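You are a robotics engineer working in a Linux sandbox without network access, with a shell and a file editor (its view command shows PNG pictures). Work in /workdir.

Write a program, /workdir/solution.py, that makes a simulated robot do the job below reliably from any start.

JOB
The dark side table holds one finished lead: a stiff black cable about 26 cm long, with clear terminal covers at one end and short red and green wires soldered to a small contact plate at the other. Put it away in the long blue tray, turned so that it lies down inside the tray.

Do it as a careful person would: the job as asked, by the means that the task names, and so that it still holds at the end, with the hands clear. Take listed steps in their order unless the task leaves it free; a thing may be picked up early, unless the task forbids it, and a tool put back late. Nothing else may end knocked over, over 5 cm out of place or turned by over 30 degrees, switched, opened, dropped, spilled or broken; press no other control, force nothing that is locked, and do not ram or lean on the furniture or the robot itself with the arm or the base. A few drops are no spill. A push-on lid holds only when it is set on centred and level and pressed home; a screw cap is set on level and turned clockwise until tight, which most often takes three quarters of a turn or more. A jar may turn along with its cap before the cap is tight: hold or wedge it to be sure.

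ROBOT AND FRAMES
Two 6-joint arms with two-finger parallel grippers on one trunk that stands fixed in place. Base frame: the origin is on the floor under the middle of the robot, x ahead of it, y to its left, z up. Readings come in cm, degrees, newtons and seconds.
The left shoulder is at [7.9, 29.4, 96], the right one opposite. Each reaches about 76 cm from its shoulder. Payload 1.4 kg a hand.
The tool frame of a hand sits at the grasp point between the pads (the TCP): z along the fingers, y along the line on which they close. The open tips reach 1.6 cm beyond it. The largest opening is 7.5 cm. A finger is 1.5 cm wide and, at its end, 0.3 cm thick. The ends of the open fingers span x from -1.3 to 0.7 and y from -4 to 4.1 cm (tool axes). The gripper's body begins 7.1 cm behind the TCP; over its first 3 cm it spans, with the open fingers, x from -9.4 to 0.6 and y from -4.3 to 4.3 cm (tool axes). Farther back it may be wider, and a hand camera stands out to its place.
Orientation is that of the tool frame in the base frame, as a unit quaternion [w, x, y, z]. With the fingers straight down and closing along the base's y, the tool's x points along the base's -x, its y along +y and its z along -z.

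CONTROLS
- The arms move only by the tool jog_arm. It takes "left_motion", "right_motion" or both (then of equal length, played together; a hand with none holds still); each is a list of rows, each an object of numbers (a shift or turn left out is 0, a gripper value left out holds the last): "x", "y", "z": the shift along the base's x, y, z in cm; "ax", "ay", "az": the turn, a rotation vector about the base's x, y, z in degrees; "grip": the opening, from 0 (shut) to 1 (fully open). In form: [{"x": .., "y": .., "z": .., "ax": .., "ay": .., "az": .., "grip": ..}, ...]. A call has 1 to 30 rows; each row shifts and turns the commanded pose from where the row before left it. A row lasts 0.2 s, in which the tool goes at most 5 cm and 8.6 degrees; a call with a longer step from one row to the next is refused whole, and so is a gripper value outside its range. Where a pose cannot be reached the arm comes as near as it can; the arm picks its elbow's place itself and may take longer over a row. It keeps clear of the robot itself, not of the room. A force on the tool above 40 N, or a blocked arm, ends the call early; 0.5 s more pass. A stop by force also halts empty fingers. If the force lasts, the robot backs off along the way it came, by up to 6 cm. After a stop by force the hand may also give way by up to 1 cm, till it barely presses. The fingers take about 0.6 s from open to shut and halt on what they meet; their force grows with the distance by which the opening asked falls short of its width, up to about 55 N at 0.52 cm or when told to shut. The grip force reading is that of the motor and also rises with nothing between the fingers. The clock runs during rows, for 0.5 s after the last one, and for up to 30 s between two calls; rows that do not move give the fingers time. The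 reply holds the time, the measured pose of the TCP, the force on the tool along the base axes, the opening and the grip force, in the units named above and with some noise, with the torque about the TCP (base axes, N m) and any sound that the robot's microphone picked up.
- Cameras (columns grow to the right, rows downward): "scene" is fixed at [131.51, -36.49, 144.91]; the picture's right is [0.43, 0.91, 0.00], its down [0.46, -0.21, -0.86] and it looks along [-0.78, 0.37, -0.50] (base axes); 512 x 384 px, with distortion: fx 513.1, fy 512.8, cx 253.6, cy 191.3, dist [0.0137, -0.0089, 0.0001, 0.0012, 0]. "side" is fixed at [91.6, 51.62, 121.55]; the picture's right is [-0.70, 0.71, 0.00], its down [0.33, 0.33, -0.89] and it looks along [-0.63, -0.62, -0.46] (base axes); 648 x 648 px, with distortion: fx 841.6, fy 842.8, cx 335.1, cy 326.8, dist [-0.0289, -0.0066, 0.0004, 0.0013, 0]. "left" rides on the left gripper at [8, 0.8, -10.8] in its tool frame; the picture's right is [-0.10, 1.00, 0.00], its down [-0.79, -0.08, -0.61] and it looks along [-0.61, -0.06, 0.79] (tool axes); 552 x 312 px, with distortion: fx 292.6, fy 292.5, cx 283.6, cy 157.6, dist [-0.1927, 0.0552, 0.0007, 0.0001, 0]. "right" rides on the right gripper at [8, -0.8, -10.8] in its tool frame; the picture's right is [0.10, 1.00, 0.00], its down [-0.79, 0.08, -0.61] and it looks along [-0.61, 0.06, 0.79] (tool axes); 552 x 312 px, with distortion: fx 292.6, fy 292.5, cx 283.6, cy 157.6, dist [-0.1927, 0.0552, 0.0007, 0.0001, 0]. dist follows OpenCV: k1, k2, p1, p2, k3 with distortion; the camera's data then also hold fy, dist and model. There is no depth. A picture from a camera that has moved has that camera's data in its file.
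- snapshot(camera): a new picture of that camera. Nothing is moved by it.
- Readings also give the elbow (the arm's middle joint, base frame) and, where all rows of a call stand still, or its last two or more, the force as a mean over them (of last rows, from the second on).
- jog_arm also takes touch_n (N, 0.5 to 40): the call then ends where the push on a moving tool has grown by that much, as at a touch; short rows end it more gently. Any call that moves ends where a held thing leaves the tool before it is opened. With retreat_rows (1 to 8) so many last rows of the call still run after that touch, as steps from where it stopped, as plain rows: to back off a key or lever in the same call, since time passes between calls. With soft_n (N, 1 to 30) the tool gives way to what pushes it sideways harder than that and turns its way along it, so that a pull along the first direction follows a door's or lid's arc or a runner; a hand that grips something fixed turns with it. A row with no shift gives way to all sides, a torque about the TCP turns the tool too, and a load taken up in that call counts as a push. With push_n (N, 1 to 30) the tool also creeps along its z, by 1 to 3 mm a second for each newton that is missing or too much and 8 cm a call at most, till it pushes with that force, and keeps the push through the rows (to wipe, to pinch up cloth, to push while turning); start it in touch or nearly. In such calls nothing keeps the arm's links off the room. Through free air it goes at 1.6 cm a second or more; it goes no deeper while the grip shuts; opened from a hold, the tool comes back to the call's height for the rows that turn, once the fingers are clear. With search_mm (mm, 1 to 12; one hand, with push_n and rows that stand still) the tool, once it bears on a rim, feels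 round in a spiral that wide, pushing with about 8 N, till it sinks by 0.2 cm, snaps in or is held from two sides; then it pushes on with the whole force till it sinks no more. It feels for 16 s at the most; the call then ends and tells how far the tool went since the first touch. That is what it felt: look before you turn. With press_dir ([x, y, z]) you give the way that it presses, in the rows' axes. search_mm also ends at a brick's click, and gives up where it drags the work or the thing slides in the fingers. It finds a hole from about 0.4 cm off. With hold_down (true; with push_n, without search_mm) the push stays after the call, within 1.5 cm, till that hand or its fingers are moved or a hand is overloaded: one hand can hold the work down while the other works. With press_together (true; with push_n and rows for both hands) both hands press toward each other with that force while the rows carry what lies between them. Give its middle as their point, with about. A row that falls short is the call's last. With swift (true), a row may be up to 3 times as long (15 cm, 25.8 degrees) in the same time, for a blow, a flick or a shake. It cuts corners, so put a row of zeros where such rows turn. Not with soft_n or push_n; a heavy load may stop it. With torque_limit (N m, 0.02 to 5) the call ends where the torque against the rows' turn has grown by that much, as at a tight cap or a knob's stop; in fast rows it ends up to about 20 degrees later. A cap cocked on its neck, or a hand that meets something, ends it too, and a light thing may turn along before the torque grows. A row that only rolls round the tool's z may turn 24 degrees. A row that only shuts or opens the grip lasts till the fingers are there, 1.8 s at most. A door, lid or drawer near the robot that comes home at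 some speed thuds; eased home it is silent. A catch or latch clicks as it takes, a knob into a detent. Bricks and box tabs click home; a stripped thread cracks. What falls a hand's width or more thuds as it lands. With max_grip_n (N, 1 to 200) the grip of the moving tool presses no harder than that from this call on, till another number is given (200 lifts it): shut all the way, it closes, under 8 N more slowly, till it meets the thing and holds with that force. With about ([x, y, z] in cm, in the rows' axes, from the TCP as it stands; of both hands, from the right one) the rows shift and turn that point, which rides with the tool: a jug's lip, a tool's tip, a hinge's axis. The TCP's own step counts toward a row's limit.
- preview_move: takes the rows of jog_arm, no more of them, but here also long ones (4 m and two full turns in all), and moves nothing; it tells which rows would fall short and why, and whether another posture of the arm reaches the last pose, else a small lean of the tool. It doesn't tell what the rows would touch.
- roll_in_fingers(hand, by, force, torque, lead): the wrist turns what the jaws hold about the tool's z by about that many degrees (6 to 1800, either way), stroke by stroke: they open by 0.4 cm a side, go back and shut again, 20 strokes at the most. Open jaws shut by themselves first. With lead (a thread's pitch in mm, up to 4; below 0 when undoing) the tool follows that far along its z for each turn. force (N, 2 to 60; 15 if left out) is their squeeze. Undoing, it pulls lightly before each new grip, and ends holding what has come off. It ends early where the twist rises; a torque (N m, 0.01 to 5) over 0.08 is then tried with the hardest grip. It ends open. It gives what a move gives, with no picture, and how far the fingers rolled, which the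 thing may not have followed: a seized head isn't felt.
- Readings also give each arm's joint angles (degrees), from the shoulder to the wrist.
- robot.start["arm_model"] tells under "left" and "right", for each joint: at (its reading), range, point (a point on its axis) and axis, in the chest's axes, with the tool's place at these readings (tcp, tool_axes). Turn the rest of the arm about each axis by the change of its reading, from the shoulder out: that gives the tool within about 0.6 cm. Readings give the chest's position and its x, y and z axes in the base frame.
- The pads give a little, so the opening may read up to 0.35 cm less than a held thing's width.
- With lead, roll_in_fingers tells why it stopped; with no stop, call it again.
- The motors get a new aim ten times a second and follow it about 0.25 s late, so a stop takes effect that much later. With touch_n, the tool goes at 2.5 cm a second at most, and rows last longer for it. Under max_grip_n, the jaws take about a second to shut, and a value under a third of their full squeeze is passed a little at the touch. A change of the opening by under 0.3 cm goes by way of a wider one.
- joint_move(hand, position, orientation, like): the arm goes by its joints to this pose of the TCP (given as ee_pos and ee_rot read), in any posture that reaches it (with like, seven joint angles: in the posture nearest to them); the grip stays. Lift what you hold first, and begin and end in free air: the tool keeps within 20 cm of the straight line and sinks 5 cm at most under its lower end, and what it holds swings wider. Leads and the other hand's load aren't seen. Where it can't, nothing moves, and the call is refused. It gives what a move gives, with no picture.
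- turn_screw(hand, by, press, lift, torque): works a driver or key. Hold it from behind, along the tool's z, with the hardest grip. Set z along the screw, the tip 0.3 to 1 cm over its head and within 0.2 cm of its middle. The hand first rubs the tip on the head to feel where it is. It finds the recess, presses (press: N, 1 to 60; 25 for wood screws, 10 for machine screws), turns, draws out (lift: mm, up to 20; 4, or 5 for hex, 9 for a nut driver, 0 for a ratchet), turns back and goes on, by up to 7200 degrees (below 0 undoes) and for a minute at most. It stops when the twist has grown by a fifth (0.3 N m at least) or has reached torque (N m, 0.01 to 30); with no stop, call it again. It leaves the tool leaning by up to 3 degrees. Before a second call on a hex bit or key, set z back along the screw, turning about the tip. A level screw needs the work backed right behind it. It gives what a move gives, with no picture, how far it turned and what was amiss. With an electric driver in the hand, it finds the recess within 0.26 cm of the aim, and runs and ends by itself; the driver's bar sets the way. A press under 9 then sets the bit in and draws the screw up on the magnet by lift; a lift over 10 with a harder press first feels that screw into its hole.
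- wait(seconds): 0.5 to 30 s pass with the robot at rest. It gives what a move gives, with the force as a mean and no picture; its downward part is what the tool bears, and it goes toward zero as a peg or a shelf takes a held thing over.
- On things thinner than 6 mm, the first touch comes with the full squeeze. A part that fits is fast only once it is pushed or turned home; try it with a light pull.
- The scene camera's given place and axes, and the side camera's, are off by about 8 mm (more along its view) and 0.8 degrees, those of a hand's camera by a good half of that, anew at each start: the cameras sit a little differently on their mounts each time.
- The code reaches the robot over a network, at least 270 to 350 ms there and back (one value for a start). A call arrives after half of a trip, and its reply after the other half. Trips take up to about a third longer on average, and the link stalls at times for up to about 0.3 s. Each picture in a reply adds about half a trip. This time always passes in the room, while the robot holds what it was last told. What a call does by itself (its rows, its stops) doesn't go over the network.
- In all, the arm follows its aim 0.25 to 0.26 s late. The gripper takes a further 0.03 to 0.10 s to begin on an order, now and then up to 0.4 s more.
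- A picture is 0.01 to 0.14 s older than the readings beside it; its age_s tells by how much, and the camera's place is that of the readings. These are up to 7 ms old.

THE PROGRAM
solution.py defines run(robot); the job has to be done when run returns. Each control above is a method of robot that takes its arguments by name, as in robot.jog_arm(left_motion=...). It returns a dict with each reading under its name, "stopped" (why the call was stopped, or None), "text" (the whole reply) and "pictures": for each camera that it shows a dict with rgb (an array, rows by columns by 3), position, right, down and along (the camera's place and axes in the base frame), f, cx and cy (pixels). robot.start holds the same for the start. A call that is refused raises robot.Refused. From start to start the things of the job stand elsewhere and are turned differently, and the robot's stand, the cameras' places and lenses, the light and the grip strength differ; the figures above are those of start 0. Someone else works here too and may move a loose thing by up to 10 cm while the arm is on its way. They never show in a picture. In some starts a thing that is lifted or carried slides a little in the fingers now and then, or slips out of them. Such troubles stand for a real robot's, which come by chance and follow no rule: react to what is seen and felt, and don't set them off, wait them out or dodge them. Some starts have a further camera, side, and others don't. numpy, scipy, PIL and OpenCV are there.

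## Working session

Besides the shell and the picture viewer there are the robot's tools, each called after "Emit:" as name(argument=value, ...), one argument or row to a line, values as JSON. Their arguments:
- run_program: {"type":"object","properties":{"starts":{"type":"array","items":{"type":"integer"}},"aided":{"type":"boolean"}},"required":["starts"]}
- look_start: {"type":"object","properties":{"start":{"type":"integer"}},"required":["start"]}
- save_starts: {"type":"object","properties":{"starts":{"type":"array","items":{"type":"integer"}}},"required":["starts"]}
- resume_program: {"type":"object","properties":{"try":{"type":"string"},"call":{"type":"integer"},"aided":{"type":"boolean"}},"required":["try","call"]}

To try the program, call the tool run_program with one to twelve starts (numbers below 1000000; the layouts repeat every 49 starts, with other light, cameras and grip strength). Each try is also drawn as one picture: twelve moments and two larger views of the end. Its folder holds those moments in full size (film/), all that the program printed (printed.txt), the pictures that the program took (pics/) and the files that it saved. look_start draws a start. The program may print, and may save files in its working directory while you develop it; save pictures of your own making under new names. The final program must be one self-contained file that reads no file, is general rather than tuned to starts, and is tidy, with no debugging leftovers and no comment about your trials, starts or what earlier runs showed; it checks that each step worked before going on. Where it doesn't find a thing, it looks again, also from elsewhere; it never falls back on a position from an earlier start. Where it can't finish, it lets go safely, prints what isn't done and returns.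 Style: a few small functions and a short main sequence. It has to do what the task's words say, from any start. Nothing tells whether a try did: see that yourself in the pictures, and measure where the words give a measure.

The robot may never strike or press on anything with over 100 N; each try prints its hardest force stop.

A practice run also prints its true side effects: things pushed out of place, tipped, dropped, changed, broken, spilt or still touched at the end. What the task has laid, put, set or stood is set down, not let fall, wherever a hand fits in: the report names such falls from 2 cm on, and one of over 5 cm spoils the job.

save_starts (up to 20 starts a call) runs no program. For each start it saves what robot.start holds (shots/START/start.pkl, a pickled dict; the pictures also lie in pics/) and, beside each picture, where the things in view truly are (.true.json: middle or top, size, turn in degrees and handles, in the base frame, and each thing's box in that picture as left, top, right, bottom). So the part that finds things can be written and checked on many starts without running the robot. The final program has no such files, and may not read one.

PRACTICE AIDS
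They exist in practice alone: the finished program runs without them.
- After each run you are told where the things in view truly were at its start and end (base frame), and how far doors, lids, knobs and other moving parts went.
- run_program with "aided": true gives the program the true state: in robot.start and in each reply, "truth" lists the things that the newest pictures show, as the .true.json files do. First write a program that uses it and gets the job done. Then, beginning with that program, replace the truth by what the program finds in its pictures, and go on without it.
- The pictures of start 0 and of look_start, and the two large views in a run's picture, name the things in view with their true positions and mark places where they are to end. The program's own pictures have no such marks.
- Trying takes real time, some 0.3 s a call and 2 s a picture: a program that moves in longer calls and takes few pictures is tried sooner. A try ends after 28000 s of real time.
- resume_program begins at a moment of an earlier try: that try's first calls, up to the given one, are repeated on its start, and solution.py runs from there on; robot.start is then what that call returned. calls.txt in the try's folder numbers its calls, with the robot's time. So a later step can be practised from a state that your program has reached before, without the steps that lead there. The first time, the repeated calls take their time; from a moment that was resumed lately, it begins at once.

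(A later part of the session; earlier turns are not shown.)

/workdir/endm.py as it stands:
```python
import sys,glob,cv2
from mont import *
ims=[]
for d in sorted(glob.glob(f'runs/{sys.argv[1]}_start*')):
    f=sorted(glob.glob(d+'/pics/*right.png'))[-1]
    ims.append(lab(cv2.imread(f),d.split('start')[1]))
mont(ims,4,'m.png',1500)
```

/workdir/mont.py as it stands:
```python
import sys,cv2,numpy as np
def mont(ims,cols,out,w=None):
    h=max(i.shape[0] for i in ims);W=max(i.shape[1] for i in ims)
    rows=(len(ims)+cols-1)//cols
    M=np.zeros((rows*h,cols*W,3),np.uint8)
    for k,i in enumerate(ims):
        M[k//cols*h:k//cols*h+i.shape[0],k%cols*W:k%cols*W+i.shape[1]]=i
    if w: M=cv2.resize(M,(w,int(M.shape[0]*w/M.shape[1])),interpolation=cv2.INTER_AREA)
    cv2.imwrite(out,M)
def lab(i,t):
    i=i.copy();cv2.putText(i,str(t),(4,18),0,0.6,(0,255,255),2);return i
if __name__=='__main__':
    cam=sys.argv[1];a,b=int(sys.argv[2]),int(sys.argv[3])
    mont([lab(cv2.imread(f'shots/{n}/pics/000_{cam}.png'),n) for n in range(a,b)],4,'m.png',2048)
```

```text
truly, parts that move: top left small parts cabinet drawer slides from 0 (shut) to 125 (open) mm: 0 at the start, 0 to 0 on the way, 0 at the end; top second small parts cabinet drawer slides from 0 (shut) to 125 (open) mm: 0 at the start, 0 to 0 on the way, 0 at the end; second left small parts cabinet drawer slides from 0 (shut) to 125 (open) mm: 0 at the start, 0 to 0 on the way, 0 at the end; second second small parts cabinet drawer slides from 0 (shut) to 125 (open) mm: 0 at the start, 0 to 0 on the way, 0 at the end; top third small parts cabinet drawer slides from 0 (shut) to 125 (open) mm: 0 at the start, 0 to 0 on the way, 0 at the end; second third small parts cabinet drawer slides from 0 (shut) to 125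 (open) mm: 0 at the start, 0 to 0 on the way, 0 at the end; third left small parts cabinet drawer slides from 0 (shut) to 125 (open) mm: 0 at the start, 0 to 0 on the way, 0 at the end; top right small parts cabinet drawer slides from 0 (shut) to 125 (open) mm: 0 at the start, 0 to 0 on the way, 0 at the end
The lead lies in the tray.

start 91001: the program ran to its end; ended at 124 s after 45 calls; force stops 0; side effects: none; picture: runs/020_start91001/film.png
truly, at the start (base frame, cm): soldered lead middle [30.4, 2.5, 77.0], turned -149.0 degrees; done tray top [52.7, -12.9, 76.4], turned 63.0 degrees; spare notched contact plate middle [38.4, -41.0, 85.7], turned -135.0 degrees; top left small parts cabinet drawer middle [46.1, -39.5, 87.0], slid to 0.0 (shut 0.0, open 12.5); blue finished-work tray middle [52.7, -12.9, 78.0], turned 63.0 degrees; top second small parts cabinet drawer middle [41.5, -44.0, 87.0], slid to 0.0 (shut 0.0, open 12.5); spare notched contact plate middle [41.3, -43.8, 85.7], turned -110.0 degrees; second left small parts cabinet drawer middle [46.1, -39.5, 79.7], slid to 0.0 (shut 0.0, open 12.5); second second small parts cabinet drawer middle [41.5, -44.0, 79.7], slid to 0.0 (shut 0.0, open 12.5); top third small parts cabinet drawer middle [37.0, -48.6, 87.0], slid to 0.0 (shut 0.0, open 12.5); third left small parts cabinet drawer middle [46.1, -39.5, 72.4], slid to 0.0 (shut 0.0, open 12.5); second third small parts cabinet drawer middle [37.0, -48.6, 79.7], slid to 0.0 (shut 0.0, open 12.5); third second small parts cabinet drawer middle [41.5, -44.0, 72.4], slid to 0.0 (shut 0.0, open 12.5); top right small parts cabinet drawer middle [32.4, -53.2, 87.0], slid to 0.0 (shut 0.0, open 12.5); sponge middle [24.7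, -31.8, 63.6]; second right small parts cabinet drawer middle [32.4, -53.2, 79.7], slid to 0.0 (shut 0.0, open 12.5)
truly, at the end (base frame, cm): soldered lead middle [51.9, -12.2, 77.6], turned -124.0 degrees; done tray top [52.8, -12.7, 76.4], turned 63.0 degrees; spare notched contact plate middle [38.4, -41.0, 85.7], turned -135.0 degrees; rubber grommet middle [33.5, -45.9, 85.5], turned -135.0 degrees; top left small parts cabinet drawer middle [46.1, -39.5, 87.0], slid to 0.0 (shut 0.0, open 12.5); top second small parts cabinet drawer middle [41.5, -44.0, 87.0], slid to 0.0 (shut 0.0, open 12.5); spare notched contact plate middle [41.3, -43.8, 85.7], turned -110.0 degrees; rubber grommet middle [36.3, -47.1, 85.5], turned -135.0 degrees; top third small parts cabinet drawer middle [37.0, -48.6, 87.0], slid to 0.0 (shut 0.0, open 12.5); top right small parts cabinet drawer middle [32.4, -53.2, 87.0], slid to 0.0 (shut 0.0, open 12.5); second left small parts cabinet drawer middle [46.1, -39.5, 79.7], slid to 0.0 (shut 0.0, open 12.5); second second small parts cabinet drawer middle [41.5, -44.0, 79.7], slid to 0.0 (shut 0.0, open 12.5); second third small parts cabinet drawer middle [37.0, -48.6, 79.7], slid to 0.0 (shut 0.0, open 12.5); second right small parts cabinet drawer middle [32.4, -53.2, 79.7], slid to 0.0 (shut 0.0, open 12.5); blue finished-work tray middle [52.8, -12.7, 78.0], turned 63.0 degrees; third left small parts cabinet drawer middle [46.1, -39.5, 72.4], slid to 0.0 (shut 0.0, open 12.5)
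truly, parts that move: top left small parts cabinet drawer slides from 0 (shut) to 125 (open) mm: 0 at the start, 0 to 0 on the way, 0 at the end; top second small parts cabinet drawer slides from 0 (shut) to 125 (open) mm: 0 at the start, 0 to 0 on the way, 0 at the end; second left small parts cabinet drawer slides from 0 (shut) to 125 (open) mm: 0 at the start, 0 to 0 on the way, 0 at the end; second second small parts cabinet drawer slides from 0 (shut) to 125 (open) mm: 0 at the start, 0 to 0 on the way, 0 at the end; top third small parts cabinet drawer slides from 0 (shut) to 125 (open) mm: 0 at the start, 0 to 0 on the way, 0 at the end; third left small parts cabinet drawer slides from 0 (shut) to 125 (open) mm: 0 at the start, 0 to 0 on the way, 0 at the end; second third small parts cabinet drawer slides from 0 (shut) to 125 (open) mm: 0 at the start, 0 to 0 on the way, 0 at the end; third second small parts cabinet drawer slides from 0 (shut) to 125 (open) mm: 0 at the start, 0 to 0 on the way, 0 at the end
The lead lies in the tray.

start 240736: the program ran to its end; ended at 121 s after 44 calls; force stops 0; side effects: none; picture: runs/020_start240736/film.png
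truly, at the start (base frame, cm): soldered lead middle [43.8, 0.4, 77.2], turned 33.0 degrees; done tray top [54.1, -3.9, 76.4], turned -140.0 degrees; spare notched contact plate middle [42.0, -37.4, 85.7], turned -135.0 degrees; top left small parts cabinet drawer middle [49.6, -35.9, 87.0], slid to 0.0 (shut 0.0, open 12.5); rubber grommet middle [37.0, -42.4, 85.5], turned -135.0 degrees; top second small parts cabinet drawer middle [45.1, -40.5, 87.0], slid to 0.0 (shut 0.0, open 12.5); blue finished-work tray middle [54.1, -3.9, 78.0], turned -140.0 degrees; spare notched contact plate middle [44.8, -40.2, 85.7], turned -110.0 degrees; rubber grommet middle [39.8, -43.5, 85.5], turned -135.0 degrees; top third small parts cabinet drawer middle [40.5, -45.1, 87.0], slid to 0.0 (shut 0.0, open 12.5); second left small parts cabinet drawer middle [49.6, -35.9, 79.7], slid to 0.0 (shut 0.0, open 12.5); second second small parts cabinet drawer middle [45.1, -40.5, 79.7], slid to 0.0 (shut 0.0, open 12.5); top right small parts cabinet drawer middle [36.0, -49.6, 87.0], slid to 0.0 (shut 0.0, open 12.5); second third small parts cabinet drawer middle [40.5, -45.1, 79.7], slid to 0.0 (shut 0.0, open 12.5); sponge middle [28.3, -28.3, 63.6]; third left small parts cabinet drawer middle [49.6, -35.9, 72.4], slid to 0.0 (shut 0.0, open 12.5)
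truly, at the end (base frame, cm): soldered lead middle [53.7, -5.3, 77.6], turned 37.0 degrees; done tray top [54.1, -3.9, 76.4], turned -140.0 degrees; spare notched contact plate middle [42.0, -37.4, 85.7], turned -135.0 degrees; rubber grommet middle [37.0, -42.4, 85.5], turned -135.0 degrees; rubber grommet middle [39.8, -43.5, 85.5], turned -135.0 degrees; top second small parts cabinet drawer middle [45.1, -40.5, 87.0], slid to 0.0 (shut 0.0, open 12.5); top third small parts cabinet drawer middle [40.5, -45.1, 87.0], slid to 0.0 (shut 0.0, open 12.5); top left small parts cabinet drawer middle [49.6, -35.9, 87.0], slid to 0.0 (shut 0.0, open 12.5); top right small parts cabinet drawer middle [36.0, -49.6, 87.0], slid to 0.0 (shut 0.0, open 12.5); second second small parts cabinet drawer middle [45.1, -40.5, 79.7], slid to 0.0 (shut 0.0, open 12.5); second third small parts cabinet drawer middle [40.5, -45.1, 79.7], slid to 0.0 (shut 0.0, open 12.5); second left small parts cabinet drawer middle [49.6, -35.9, 79.7], slid to 0.0 (shut 0.0, open 12.5); second right small parts cabinet drawer middle [36.0, -49.6, 79.7], slid to 0.0 (shut 0.0, open 12.5); sponge middle [28.3, -28.3, 63.6]; third second small parts cabinet drawer middle [45.1, -40.5, 72.4], slid to 0.0 (shut 0.0, open 12.5); third third small parts cabinet drawer middle [40.5, -45.1, 72.4], slid to 0.0 (shut 0.0, open 12.5)
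truly, parts that move: top left small parts cabinet drawer slides from 0 (shut) to 125 (open) mm: 0 at the start, 0 to 0 on the way, 0 at the end; top second small parts cabinet drawer slides from 0 (shut) to 125 (open) mm: 0 at the start, 0 to 0 on the way, 0 at the end; top third small parts cabinet drawer slides from 0 (shut) to 125 (open) mm: 0 at the start, 0 to 0 on the way, 0 at the end; second left small parts cabinet drawer slides from 0 (shut) to 125 (open) mm: 0 at the start, 0 to 0 on the way, 0 at the end; second second small parts cabinet drawer slides from 0 (shut) to 125 (open) mm: 0 at the start, 0 to 0 on the way, 0 at the end; top right small parts cabinet drawer slides from 0 (shut) to 125 (open) mm: 0 at the start, 0 to 0 on the way, 0 at the end; second third small parts cabinet drawer slides from 0 (shut) to 125 (open) mm: 0 at the start, 0 to 0 on the way, 0 at the end; third left small parts cabinet drawer slides from 0 (shut) to 125 (open) mm: 0 at the start, 0 to 0 on the way, 0 at the end
The lead lies in the tray.

start 530966: the program ran to its end; ended at 123 s after 44 calls; force stops 0; side effects: none; picture: runs/020_start530966/film.png
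truly, at the start (base frame, cm): soldered lead middle [45.7, 0.3, 77.2], turned 11.0 degrees; done tray top [56.5, -13.6, 76.4], turned 24.0 degrees; spare notched contact plate middle [45.5, -41.0, 85.7], turned -135.0 degrees; rubber grommet middle [40.5, -45.9, 85.5], turned -135.0 degrees; top second small parts cabinet drawer middle [48.6, -44.0, 87.0], slid to 0.0 (shut 0.0, open 12.5); top left small parts cabinet drawer middle [53.2, -39.5, 87.0], slid to 0.0 (shut 0.0, open 12.5); spare notched contact plate middle [48.3, -43.8, 85.7], turned -110.0 degrees; rubber grommet middle [43.4, -47.1, 85.5], turned -135.0 degrees; top third small parts cabinet drawer middle [44.0, -48.6, 87.0], slid to 0.0 (shut 0.0, open 12.5); second second small parts cabinet drawer middle [48.6, -44.0, 79.7], slid to 0.0 (shut 0.0, open 12.5); second left small parts cabinet drawer middle [53.2, -39.5, 79.7], slid to 0.0 (shut 0.0, open 12.5); rubber grommet middle [44.5, -49.9, 85.5], turned -135.0 degrees; top right small parts cabinet drawer middle [39.5, -53.2, 87.0], slid to 0.0 (shut 0.0, open 12.5); blue finished-work tray middle [56.5, -13.6, 78.0], turned 24.0 degrees; second third small parts cabinet drawer middle [44.0, -48.6, 79.7], slid to 0.0 (shut 0.0, open 12.5); sponge middle [31.8, -31.8, 63.6]
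truly, at the end (base frame, cm): soldered lead middle [56.3, -14.4, 77.6], turned 22.0 degrees; done tray top [56.5, -13.6, 76.4], turned 24.0 degrees; spare notched contact plate middle [45.5, -41.0, 85.7], turned -135.0 degrees; rubber grommet middle [40.5, -45.9, 85.5], turned -135.0 degrees; rubber grommet middle [43.4, -47.1, 85.5], turned -135.0 degrees; top second small parts cabinet drawer middle [48.6, -44.0, 87.0], slid to 0.0 (shut 0.0, open 12.5); top third small parts cabinet drawer middle [44.0, -48.6, 87.0], slid to 0.0 (shut 0.0, open 12.5); spare notched contact plate middle [48.3, -43.8, 85.7], turned -110.0 degrees; top left small parts cabinet drawer middle [53.2, -39.5, 87.0], slid to 0.0 (shut 0.0, open 12.5); top right small parts cabinet drawer middle [39.5, -53.2, 87.0], slid to 0.0 (shut 0.0, open 12.5); second second small parts cabinet drawer middle [48.6, -44.0, 79.7], slid to 0.0 (shut 0.0, open 12.5); second third small parts cabinet drawer middle [44.0, -48.6, 79.7], slid to 0.0 (shut 0.0, open 12.5); second left small parts cabinet drawer middle [53.2, -39.5, 79.7], slid to 0.0 (shut 0.0, open 12.5); second right small parts cabinet drawer middle [39.5, -53.2, 79.7], slid to 0.0 (shut 0.0, open 12.5); sponge middle [31.8, -31.8, 63.6]; blue finished-work tray middle [56.5, -13.6, 78.0], turned 24.0 degrees
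truly, parts that move: top second small parts cabinet drawer slides from 0 (shut) to 125 (open) mm: 0 at the start, 0 to 0 on the way, 0 at the end; top left small parts cabinet drawer slides from 0 (shut) to 125 (open) mm: 0 at the start, 0 to 0 on the way, 0 at the end; top third small parts cabinet drawer slides from 0 (shut) to 125 (open) mm: 0 at the start, 0 to 0 on the way, 0 at the end; second second small parts cabinet drawer slides from 0 (shut) to 125 (open) mm: 0 at the start, 0 to 0 on the way, 0 at the end; second left small parts cabinet drawer slides from 0 (shut) to 125 (open) mm: 0 at the start, 0 to 0 on the way, 0 at the end; top right small parts cabinet drawer slides from 0 (shut) to 125 (open) mm: 0 at the start, 0 to 0 on the way, 0 at the end; second third small parts cabinet drawer slides from 0 (shut) to 125 (open) mm: 0 at the start, 0 to 0 on the way, 0 at the end; second right small parts cabinet drawer slides from 0 (shut) to 125 (open) mm: 0 at the start, 0 to 0 on the way, 0 at the end
The lead lies in the tray.

start 712647: the program ran to its end; ended at 122 s after 45 calls; force stops 0; side effects: none; picture: runs/020_start712647/film.png
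truly, at the start (base frame, cm): soldered lead middle [43.8, -0.7, 77.2], turned 25.0 degrees; done tray top [55.5, -12.4, 76.4], turned -135.0 degrees; spare notched contact plate middle [38.4, -41.0, 85.7], turned -135.0 degrees; top left small parts cabinet drawer middle [46.1, -39.5, 87.0], slid to 0.0 (shut 0.0, open 12.5); blue finished-work tray middle [55.5, -12.4, 78.0], turned -135.0 degrees; top second small parts cabinet drawer middle [41.5, -44.0, 87.0], slid to 0.0 (shut 0.0, open 12.5); spare notched contact plate middle [41.3, -43.8, 85.7], turned -110.0 degrees; second left small parts cabinet drawer middle [46.1, -39.5, 79.7], slid to 0.0 (shut 0.0, open 12.5); second second small parts cabinet drawer middle [41.5, -44.0, 79.7], slid to 0.0 (shut 0.0, open 12.5); top third small parts cabinet drawer middle [37.0, -48.6, 87.0], slid to 0.0 (shut 0.0, open 12.5); third left small parts cabinet drawer middle [46.1, -39.5, 72.4], slid to 0.0 (shut 0.0, open 12.5); second third small parts cabinet drawer middle [37.0, -48.6, 79.7], slid to 0.0 (shut 0.0, open 12.5); third second small parts cabinet drawer middle [41.5, -44.0, 72.4], slid to 0.0 (shut 0.0, open 12.5); sponge middle [24.7, -31.8, 63.6]; top right small parts cabinet drawer middle [32.4, -53.2, 87.0], slid to 0.0 (shut 0.0, open 12.5); third third small parts cabinet drawer middle [37.0, -48.6, 72.4], slid to 0.0 (shut 0.0, open 12.5)
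truly, at the end (base frame, cm): soldered lead middle [55.4, -13.2, 77.6], turned 39.0 degrees; done tray top [55.5, -12.4, 76.4], turned -135.0 degrees; spare notched contact plate middle [38.4, -41.0, 85.7], turned -135.0 degrees; rubber grommet middle [33.5, -45.9, 85.5], turned -135.0 degrees; top left small parts cabinet drawer middle [46.1, -39.5, 87.0], slid to 0.0 (shut 0.0, open 12.5); top second small parts cabinet drawer middle [41.5, -44.0, 87.0], slid to 0.0 (shut 0.0, open 12.5); spare notched contact plate middle [41.3, -43.8, 85.7], turned -110.0 degrees; rubber grommet middle [36.3, -47.1, 85.5], turned -135.0 degrees; top third small parts cabinet drawer middle [37.0, -48.6, 87.0], slid to 0.0 (shut 0.0, open 12.5); second left small parts cabinet drawer middle [46.1, -39.5, 79.7], slid to 0.0 (shut 0.0, open 12.5); top right small parts cabinet drawer middle [32.4, -53.2, 87.0], slid to 0.0 (shut 0.0, open 12.5); second second small parts cabinet drawer middle [41.5, -44.0, 79.7], slid to 0.0 (shut 0.0, open 12.5); second third small parts cabinet drawer middle [37.0, -48.6, 79.7], slid to 0.0 (shut 0.0, open 12.5); second right small parts cabinet drawer middle [32.4, -53.2, 79.7], slid to 0.0 (shut 0.0, open 12.5); third left small parts cabinet drawer middle [46.1, -39.5, 72.4], slid to 0.0 (shut 0.0, open 12.5); third second small parts cabinet drawer middle [41.5, -44.0, 72.4], slid to 0.0 (shut 0.0, open 12.5)
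truly, parts that move: top left small parts cabinet drawer slides from 0 (shut) to 125 (open) mm: 0 at the start, 0 to 0 on the way, 0 at the end; top second small parts cabinet drawer slides from 0 (shut) to 125 (open) mm: 0 at the start, 0 to 0 on the way, 0 at the end; second left small parts cabinet drawer slides from 0 (shut) to 125 (open) mm: 0 at the start, 0 to 0 on the way, 0 at the end; second second small parts cabinet drawer slides from 0 (shut) to 125 (open) mm: 0 at the start, 0 to 0 on the way, 0 at the end; top third small parts cabinet drawer slides from 0 (shut) to 125 (open) mm: 0 at the start, 0 to 0 on the way, 0 at the end; third left small parts cabinet drawer slides from 0 (shut) to 125 (open) mm: 0 at the start, 0 to 0 on the way, 0 at the end; second third small parts cabinet drawer slides from 0 (shut) to 125 (open) mm: 0 at the start, 0 to 0 on the way, 0 at the end; third second small parts cabinet drawer slides from 0 (shut) to 125 (open) mm: 0 at the start, 0 to 0 on the way, 0 at the end
The lead lies in the tray.

start 498374: the program ran to its end; ended at 121 s after 45 calls; force stops 0; side effects: none; picture: runs/020_start498374/film.png
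truly, at the start (base frame, cm): soldered lead middle [53.5, -1.6, 77.2], turned 74.0 degrees; done tray top [62.6, -12.4, 76.4], turned -135.0 degrees; spare notched contact plate middle [45.5, -41.0, 85.7], turned -135.0 degrees; top left small parts cabinet drawer middle [53.2, -39.5, 87.0], slid to 0.0 (shut 0.0, open 12.5); top second small parts cabinet drawer middle [48.6, -44.0, 87.0], slid to 0.0 (shut 0.0, open 12.5); spare notched contact plate middle [48.3, -43.8, 85.7], turned -110.0 degrees; second left small parts cabinet drawer middle [53.2, -39.5, 79.7], slid to 0.0 (shut 0.0, open 12.5); top third small parts cabinet drawer middle [44.0, -48.6, 87.0], slid to 0.0 (shut 0.0, open 12.5); blue finished-work tray middle [62.6, -12.4, 78.0], turned -135.0 degrees; second second small parts cabinet drawer middle [48.6, -44.0, 79.7], slid to 0.0 (shut 0.0, open 12.5); spare notched contact plate middle [51.2, -46.6, 85.7], turned -85.0 degrees; sponge middle [31.8, -31.8, 63.6]; second third small parts cabinet drawer middle [44.0, -48.6, 79.7], slid to 0.0 (shut 0.0, open 12.5); third left small parts cabinet drawer middle [53.2, -39.5, 72.4], slid to 0.0 (shut 0.0, open 12.5); top right small parts cabinet drawer middle [39.5, -53.2, 87.0], slid to 0.0 (shut 0.0, open 12.5); third second small parts cabinet drawer middle [48.6, -44.0, 72.4], slid to 0.0 (shut 0.0, open 12.5)
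truly, at the end (base frame, cm): soldered lead middle [62.9, -13.2, 77.6], turned 38.0 degrees; done tray top [62.7, -12.4, 76.4], turned -135.0 degrees; spare notched contact plate middle [45.5, -41.0, 85.7], turned -135.0 degrees; rubber grommet middle [40.5, -45.9, 85.5], turned -135.0 degrees; rubber grommet middle [43.4, -47.1, 85.5], turned -135.0 degrees; top second small parts cabinet drawer middle [48.6, -44.0, 87.0], slid to 0.0 (shut 0.0, open 12.5); spare notched contact plate middle [48.3, -43.8, 85.7], turned -110.0 degrees; top third small parts cabinet drawer middle [44.0, -48.6, 87.0], slid to 0.0 (shut 0.0, open 12.5); top left small parts cabinet drawer middle [53.2, -39.5, 87.0], slid to 0.0 (shut 0.0, open 12.5); top right small parts cabinet drawer middle [39.5, -53.2, 87.0], slid to 0.0 (shut 0.0, open 12.5); rubber grommet middle [44.5, -49.9, 85.5], turned -135.0 degrees; second second small parts cabinet drawer middle [48.6, -44.0, 79.7], slid to 0.0 (shut 0.0, open 12.5); second third small parts cabinet drawer middle [44.0, -48.6, 79.7], slid to 0.0 (shut 0.0, open 12.5); second left small parts cabinet drawer middle [53.2, -39.5, 79.7], slid to 0.0 (shut 0.0, open 12.5); sponge middle [31.8, -31.8, 63.6]; second right small parts cabinet drawer middle [39.5, -53.2, 79.7], slid to 0.0 (shut 0.0, open 12.5)
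truly, parts that move: top left small parts cabinet drawer slides from 0 (shut) to 125 (open) mm: 0 at the start, 0 to 0 on the way, 0 at the end; top second small parts cabinet drawer slides from 0 (shut) to 125 (open) mm: 0 at the start, 0 to 0 on the way, 0 at the end; second left small parts cabinet drawer slides from 0 (shut) to 125 (open) mm: 0 at the start, 0 to 0 on the way, 0 at the end; top third small parts cabinet drawer slides from 0 (shut) to 125 (open) mm: 0 at the start, 0 to 0 on the way, 0 at the end; second second small parts cabinet drawer slides from 0 (shut) to 125 (open) mm: 0 at the start, 0 to 0 on the way, 0 at the end; second third small parts cabinet drawer slides from 0 (shut) to 125 (open) mm: 0 at the start, 0 to 0 on the way, 0 at the end; third left small parts cabinet drawer slides from 0 (shut) to 125 (open) mm: 0 at the start, 0 to 0 on the way, 0 at the end; top right small parts cabinet drawer slides from 0 (shut) to 125 (open) mm: 0 at the start, 0 to 0 on the way, 0 at the end
The lead lies in the tray.

start 601258: the program ran to its end; ended at 123 s after 44 calls; force stops 0; side effects: none; picture: runs/020_start601258/film.png
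truly, at the start (base frame, cm): soldered lead middle [43.7, 0.8, 77.2], turned 23.0 degrees; done tray top [54.4, -8.9, 76.4], turned 25.0 degrees; spare notched contact plate middle [42.0, -37.4, 85.7], turned -135.0 degrees; top left small parts cabinet drawer middle [49.6, -35.9, 87.0], slid to 0.0 (shut 0.0, open 12.5); rubber grommet middle [37.0, -42.4, 85.5], turned -135.0 degrees; blue finished-work tray middle [54.4, -8.9, 78.0], turned 25.0 degrees; top second small parts cabinet drawer middle [45.1, -40.5, 87.0], slid to 0.0 (shut 0.0, open 12.5); spare notched contact plate middle [44.8, -40.2, 85.7], turned -110.0 degrees; rubber grommet middle [39.8, -43.5, 85.5], turned -135.0 degrees; second left small parts cabinet drawer middle [49.6, -35.9, 79.7], slid to 0.0 (shut 0.0, open 12.5); top third small parts cabinet drawer middle [40.5, -45.1, 87.0], slid to 0.0 (shut 0.0, open 12.5); second second small parts cabinet drawer middle [45.1, -40.5, 79.7], slid to 0.0 (shut 0.0, open 12.5); sponge middle [28.3, -28.3, 63.6]; second third small parts cabinet drawer middle [40.5, -45.1, 79.7], slid to 0.0 (shut 0.0, open 12.5); top right small parts cabinet drawer middle [36.0, -49.6, 87.0], slid to 0.0 (shut 0.0, open 12.5); third left small parts cabinet drawer middle [49.6, -35.9, 72.4], slid to 0.0 (shut 0.0, open 12.5)
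truly, at the end (base frame, cm): soldered lead middle [54.5, -10.1, 77.6], turned 19.0 degrees; done tray top [54.5, -8.9, 76.4], turned 25.0 degrees; spare notched contact plate middle [42.0, -37.4, 85.7], turned -135.0 degrees; rubber grommet middle [37.0, -42.4, 85.5], turned -135.0 degrees; rubber grommet middle [39.8, -43.5, 85.5], turned -135.0 degrees; top second small parts cabinet drawer middle [45.1, -40.5, 87.0], slid to 0.0 (shut 0.0, open 12.5); top third small parts cabinet drawer middle [40.5, -45.1, 87.0], slid to 0.0 (shut 0.0, open 12.5); spare notched contact plate middle [44.8, -40.2, 85.7], turned -110.0 degrees; top left small parts cabinet drawer middle [49.6, -35.9, 87.0], slid to 0.0 (shut 0.0, open 12.5); top right small parts cabinet drawer middle [36.0, -49.6, 87.0], slid to 0.0 (shut 0.0, open 12.5); second second small parts cabinet drawer middle [45.1, -40.5, 79.7], slid to 0.0 (shut 0.0, open 12.5); second third small parts cabinet drawer middle [40.5, -45.1, 79.7], slid to 0.0 (shut 0.0, open 12.5); second left small parts cabinet drawer middle [49.6, -35.9, 79.7], slid to 0.0 (shut 0.0, open 12.5); second right small parts cabinet drawer middle [36.0, -49.6, 79.7], slid to 0.0 (shut 0.0, open 12.5); sponge middle [28.3, -28.3, 63.6]; third second small parts cabinet drawer middle [45.1, -40.5, 72.4], slid to 0.0 (shut 0.0, open 12.5)
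truly, parts that move: top left small parts cabinet drawer slides from 0 (shut) to 125 (open) mm: 0 at the start, 0 to 0 on the way, 0 at the end; top second small parts cabinet drawer slides from 0 (shut) to 125 (open) mm: 0 at the start, 0 to 0 on the way, 0 at the end; second left small parts cabinet drawer slides from 0 (shut) to 125 (open) mm: 0 at the start, 0 to 0 on the way, 0 at the end; top third small parts cabinet drawer slides from 0 (shut) to 125 (open) mm: 0 at the start, 0 to 0 on the way, 0 at the end; second second small parts cabinet drawer slides from 0 (shut) to 125 (open) mm: 0 at the start, 0 to 0 on the way, 0 at the end; second third small parts cabinet drawer slides from 0 (shut) to 125 (open) mm: 0 at the start, 0 to 0 on the way, 0 at the end; top right small parts cabinet drawer slides from 0 (shut) to 125 (open) mm: 0 at the start, 0 to 0 on the way, 0 at the end; third left small parts cabinet drawer slides from 0 (shut) to 125 (open) mm: 0 at the start, 0 to 0 on the way, 0 at the end
The lead lies in the tray.
```

Emit:
run_program(
  starts=[854084],
)

```text
start 854084: the program ran to its end; ended at 124 s after 44 calls; force stops 0; side effects: none; picture: runs/021_start854084/film.png
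truly, at the start (base frame, cm): soldered lead middle [45.2, 10.9, 77.2], turned -154.0 degrees; done tray top [60.6, -9.7, 76.4], turned 65.0 degrees; spare notched contact plate middle [49.1, -37.4, 85.7], turned -135.0 degrees; rubber grommet middle [44.1, -42.4, 85.5], turned -135.0 degrees; rubber grommet middle [46.9, -43.5, 85.5], turned -135.0 degrees; top second small parts cabinet drawer middle [52.1, -40.5, 87.0], slid to 0.0 (shut 0.0, open 12.5); spare notched contact plate middle [51.9, -40.3, 85.7], turned -110.0 degrees; top left small parts cabinet drawer middle [56.7, -35.9, 87.0], slid to 0.0 (shut 0.0, open 12.5); top third small parts cabinet drawer middle [47.6, -45.1, 87.0], slid to 0.0 (shut 0.0, open 12.5); rubber grommet middle [48.0, -46.4, 85.5], turned -135.0 degrees; top right small parts cabinet drawer middle [43.0, -49.6, 87.0], slid to 0.0 (shut 0.0, open 12.5); sponge middle [35.4, -28.3, 63.6]; second second small parts cabinet drawer middle [52.1, -40.5, 79.7], slid to 0.0 (shut 0.0, open 12.5); blue finished-work tray middle [60.6, -9.7, 78.0], turned 65.0 degrees; second left small parts cabinet drawer middle [56.7, -35.9, 79.7], slid to 0.0 (shut 0.0, open 12.5); second third small parts cabinet drawer middle [47.6, -45.1, 79.7], slid to 0.0 (shut 0.0, open 12.5)
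truly, at the end (base frame, cm): soldered lead middle [59.9, -9.2, 77.6], turned -122.0 degrees; done tray top [60.8, -9.6, 76.4], turned 65.0 degrees; rubber grommet middle [44.1, -42.4, 85.5], turned -135.0 degrees; rubber grommet middle [46.9, -43.5, 85.5], turned -135.0 degrees; top third small parts cabinet drawer middle [47.6, -45.1, 87.0], slid to 0.0 (shut 0.0, open 12.5); top right small parts cabinet drawer middle [43.0, -49.6, 87.0], slid to 0.0 (shut 0.0, open 12.5); top second small parts cabinet drawer middle [52.1, -40.5, 87.0], slid to 0.0 (shut 0.0, open 12.5); top left small parts cabinet drawer middle [56.7, -35.9, 87.0], slid to 0.0 (shut 0.0, open 12.5); second third small parts cabinet drawer middle [47.6, -45.1, 79.7], slid to 0.0 (shut 0.0, open 12.5); second right small parts cabinet drawer middle [43.0, -49.6, 79.7], slid to 0.0 (shut 0.0, open 12.5); second second small parts cabinet drawer middle [52.1, -40.5, 79.7], slid to 0.0 (shut 0.0, open 12.5); sponge middle [35.4, -28.3, 63.6]; second left small parts cabinet drawer middle [56.7, -35.9, 79.7], slid to 0.0 (shut 0.0, open 12.5); third third small parts cabinet drawer middle [47.6, -45.1, 72.4], slid to 0.0 (shut 0.0, open 12.5); third right small parts cabinet drawer middle [43.0, -49.6, 72.4], slid to 0.0 (shut 0.0, open 12.5); third second small parts cabinet drawer middle [52.1, -40.5, 72.4], slid to 0.0 (shut 0.0, open 12.5)
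truly, parts that move: top second small parts cabinet drawer slides from 0 (shut) to 125 (open) mm: 0 at the start, 0 to 0 on the way, 0 at the end; top left small parts cabinet drawer slides from 0 (shut) to 125 (open) mm: 0 at the start, 0 to 0 on the way, 0 at the end; top third small parts cabinet drawer slides from 0 (shut) to 125 (open) mm: 0 at the start, 0 to 0 on the way, 0 at the end; top right small parts cabinet drawer slides from 0 (shut) to 125 (open) mm: 0 at the start, 0 to 0 on the way, 0 at the end; second second small parts cabinet drawer slides from 0 (shut) to 125 (open) mm: 0 at the start, 0 to 0 on the way, 0 at the end; second left small parts cabinet drawer slides from 0 (shut) to 125 (open) mm: 0 at the start, 0 to 0 on the way, 0 at the end; second third small parts cabinet drawer slides from 0 (shut) to 125 (open) mm: 0 at the start, 0 to 0 on the way, 0 at the end; second right small parts cabinet drawer slides from 0 (shut) to 125 (open) mm: 0 at the start, 0 to 0 on the way, 0 at the end
The lead lies in the tray.
```

```bash
cd /workdir && python3 endm.py 019 && cp m.png m1.png && python3 endm.py 020 && cp m.png m2.png && md5sum solution.py && cat runs/0{17,18,19,20}_*/printed.txt | sort | uniq -c
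```

```text
021bb8c3375ed11512b83dcea5a93fbe  solution.py
     48 The lead lies in the tray.
```

View /workdir/runs/020_start42709/film.png

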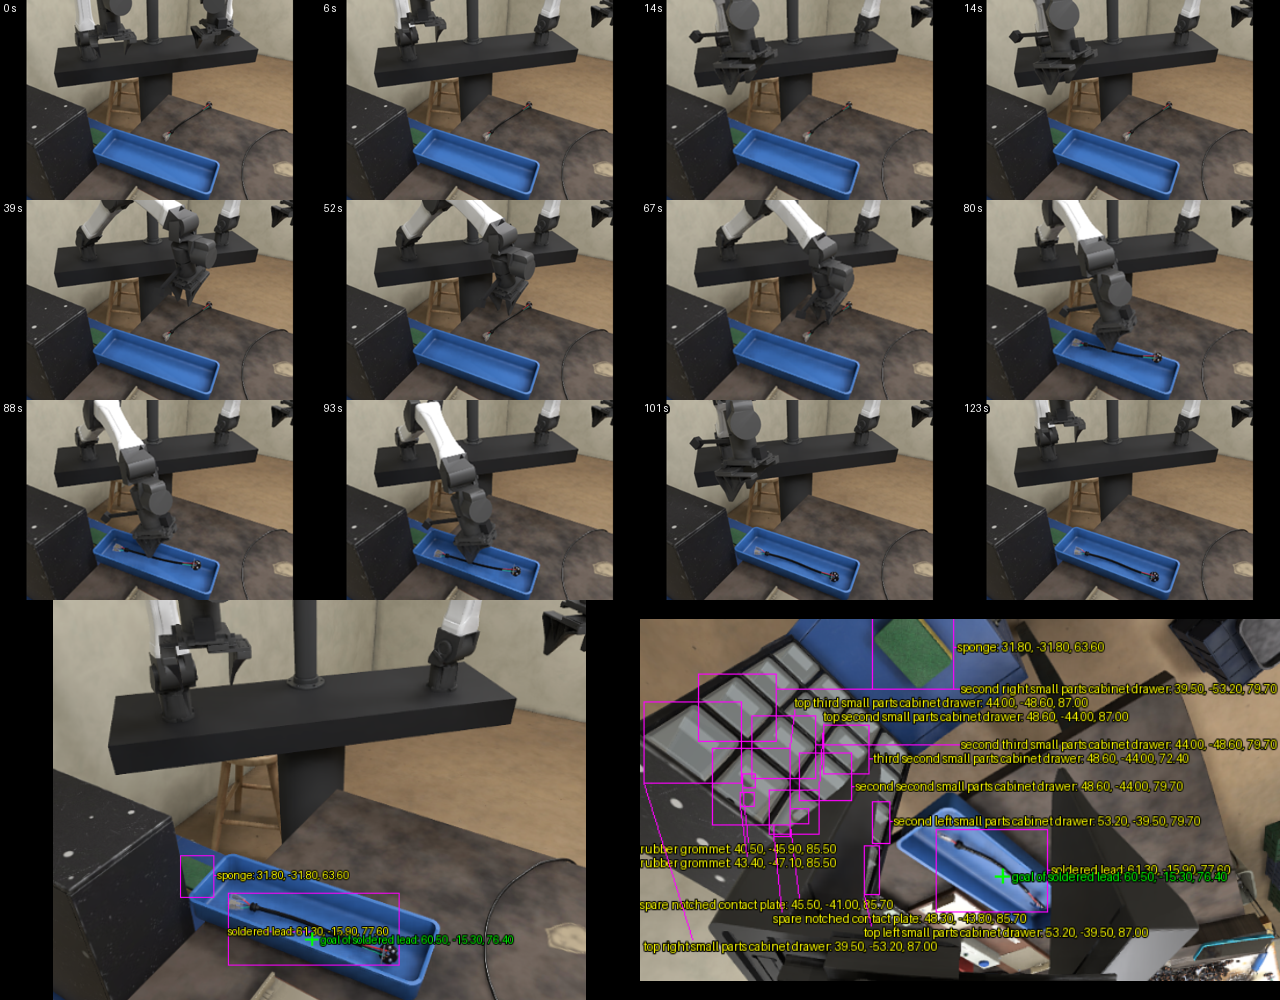

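View /workdir/m1.png

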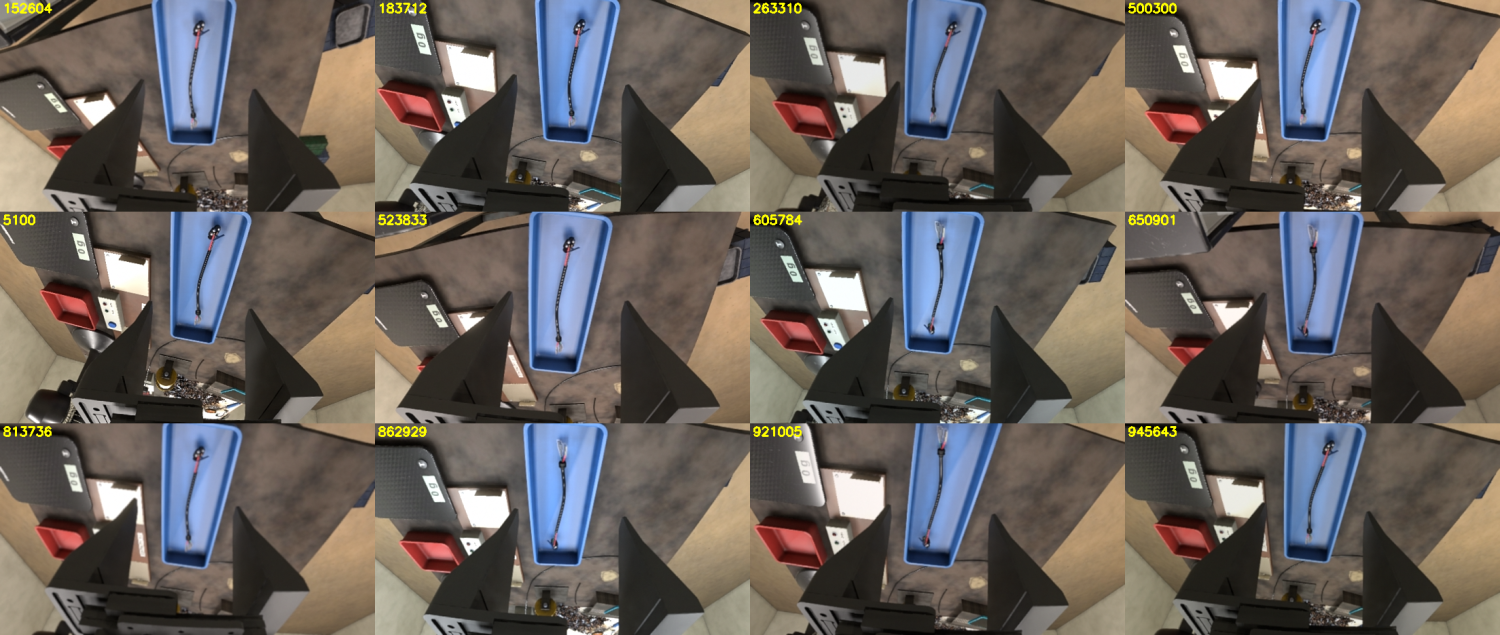

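View /workdir/m2.png

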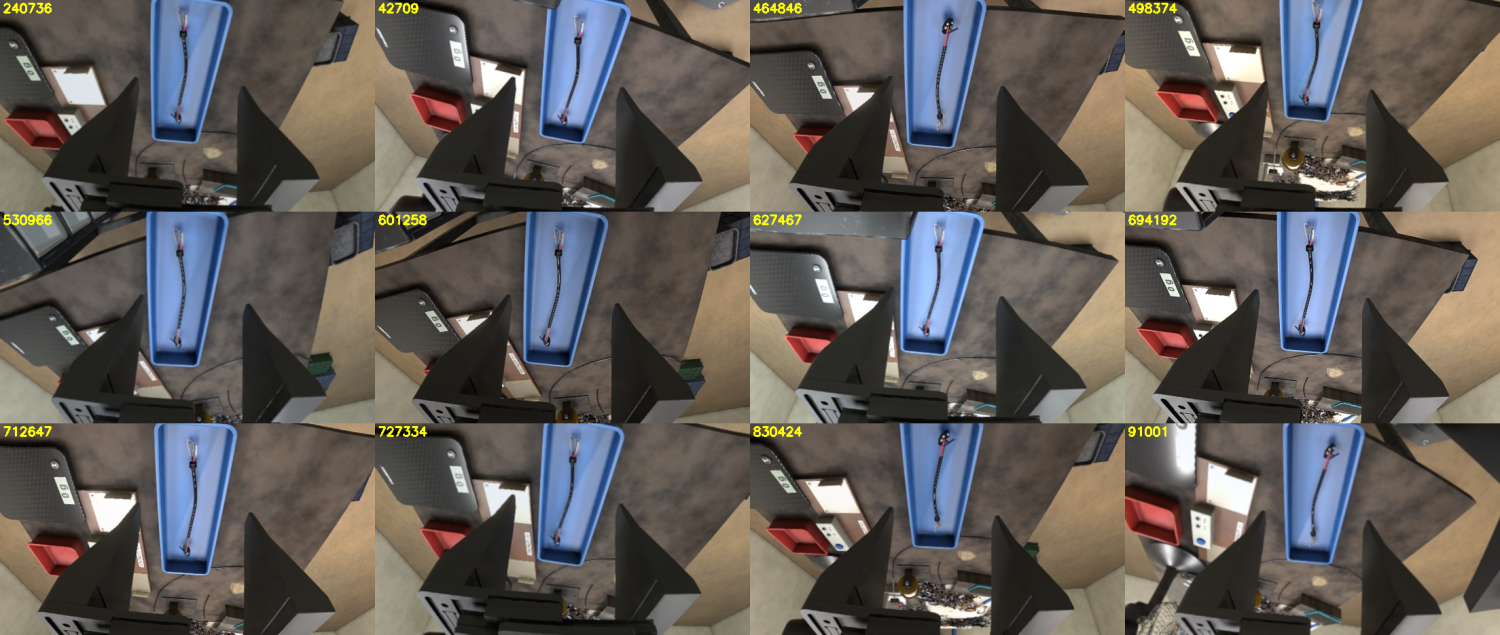

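View /workdir/runs/021_start854084/film.png

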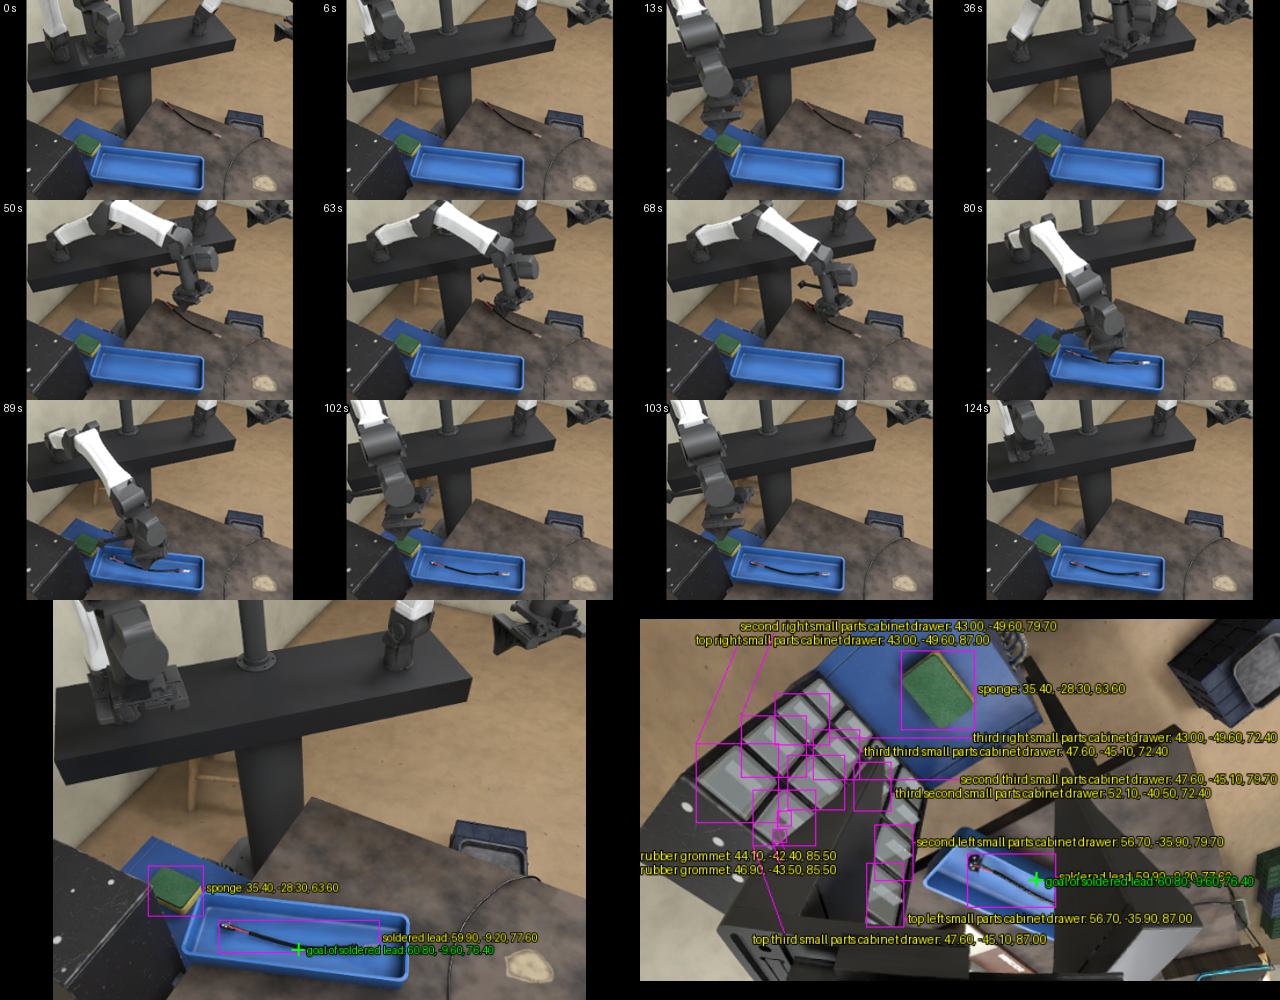

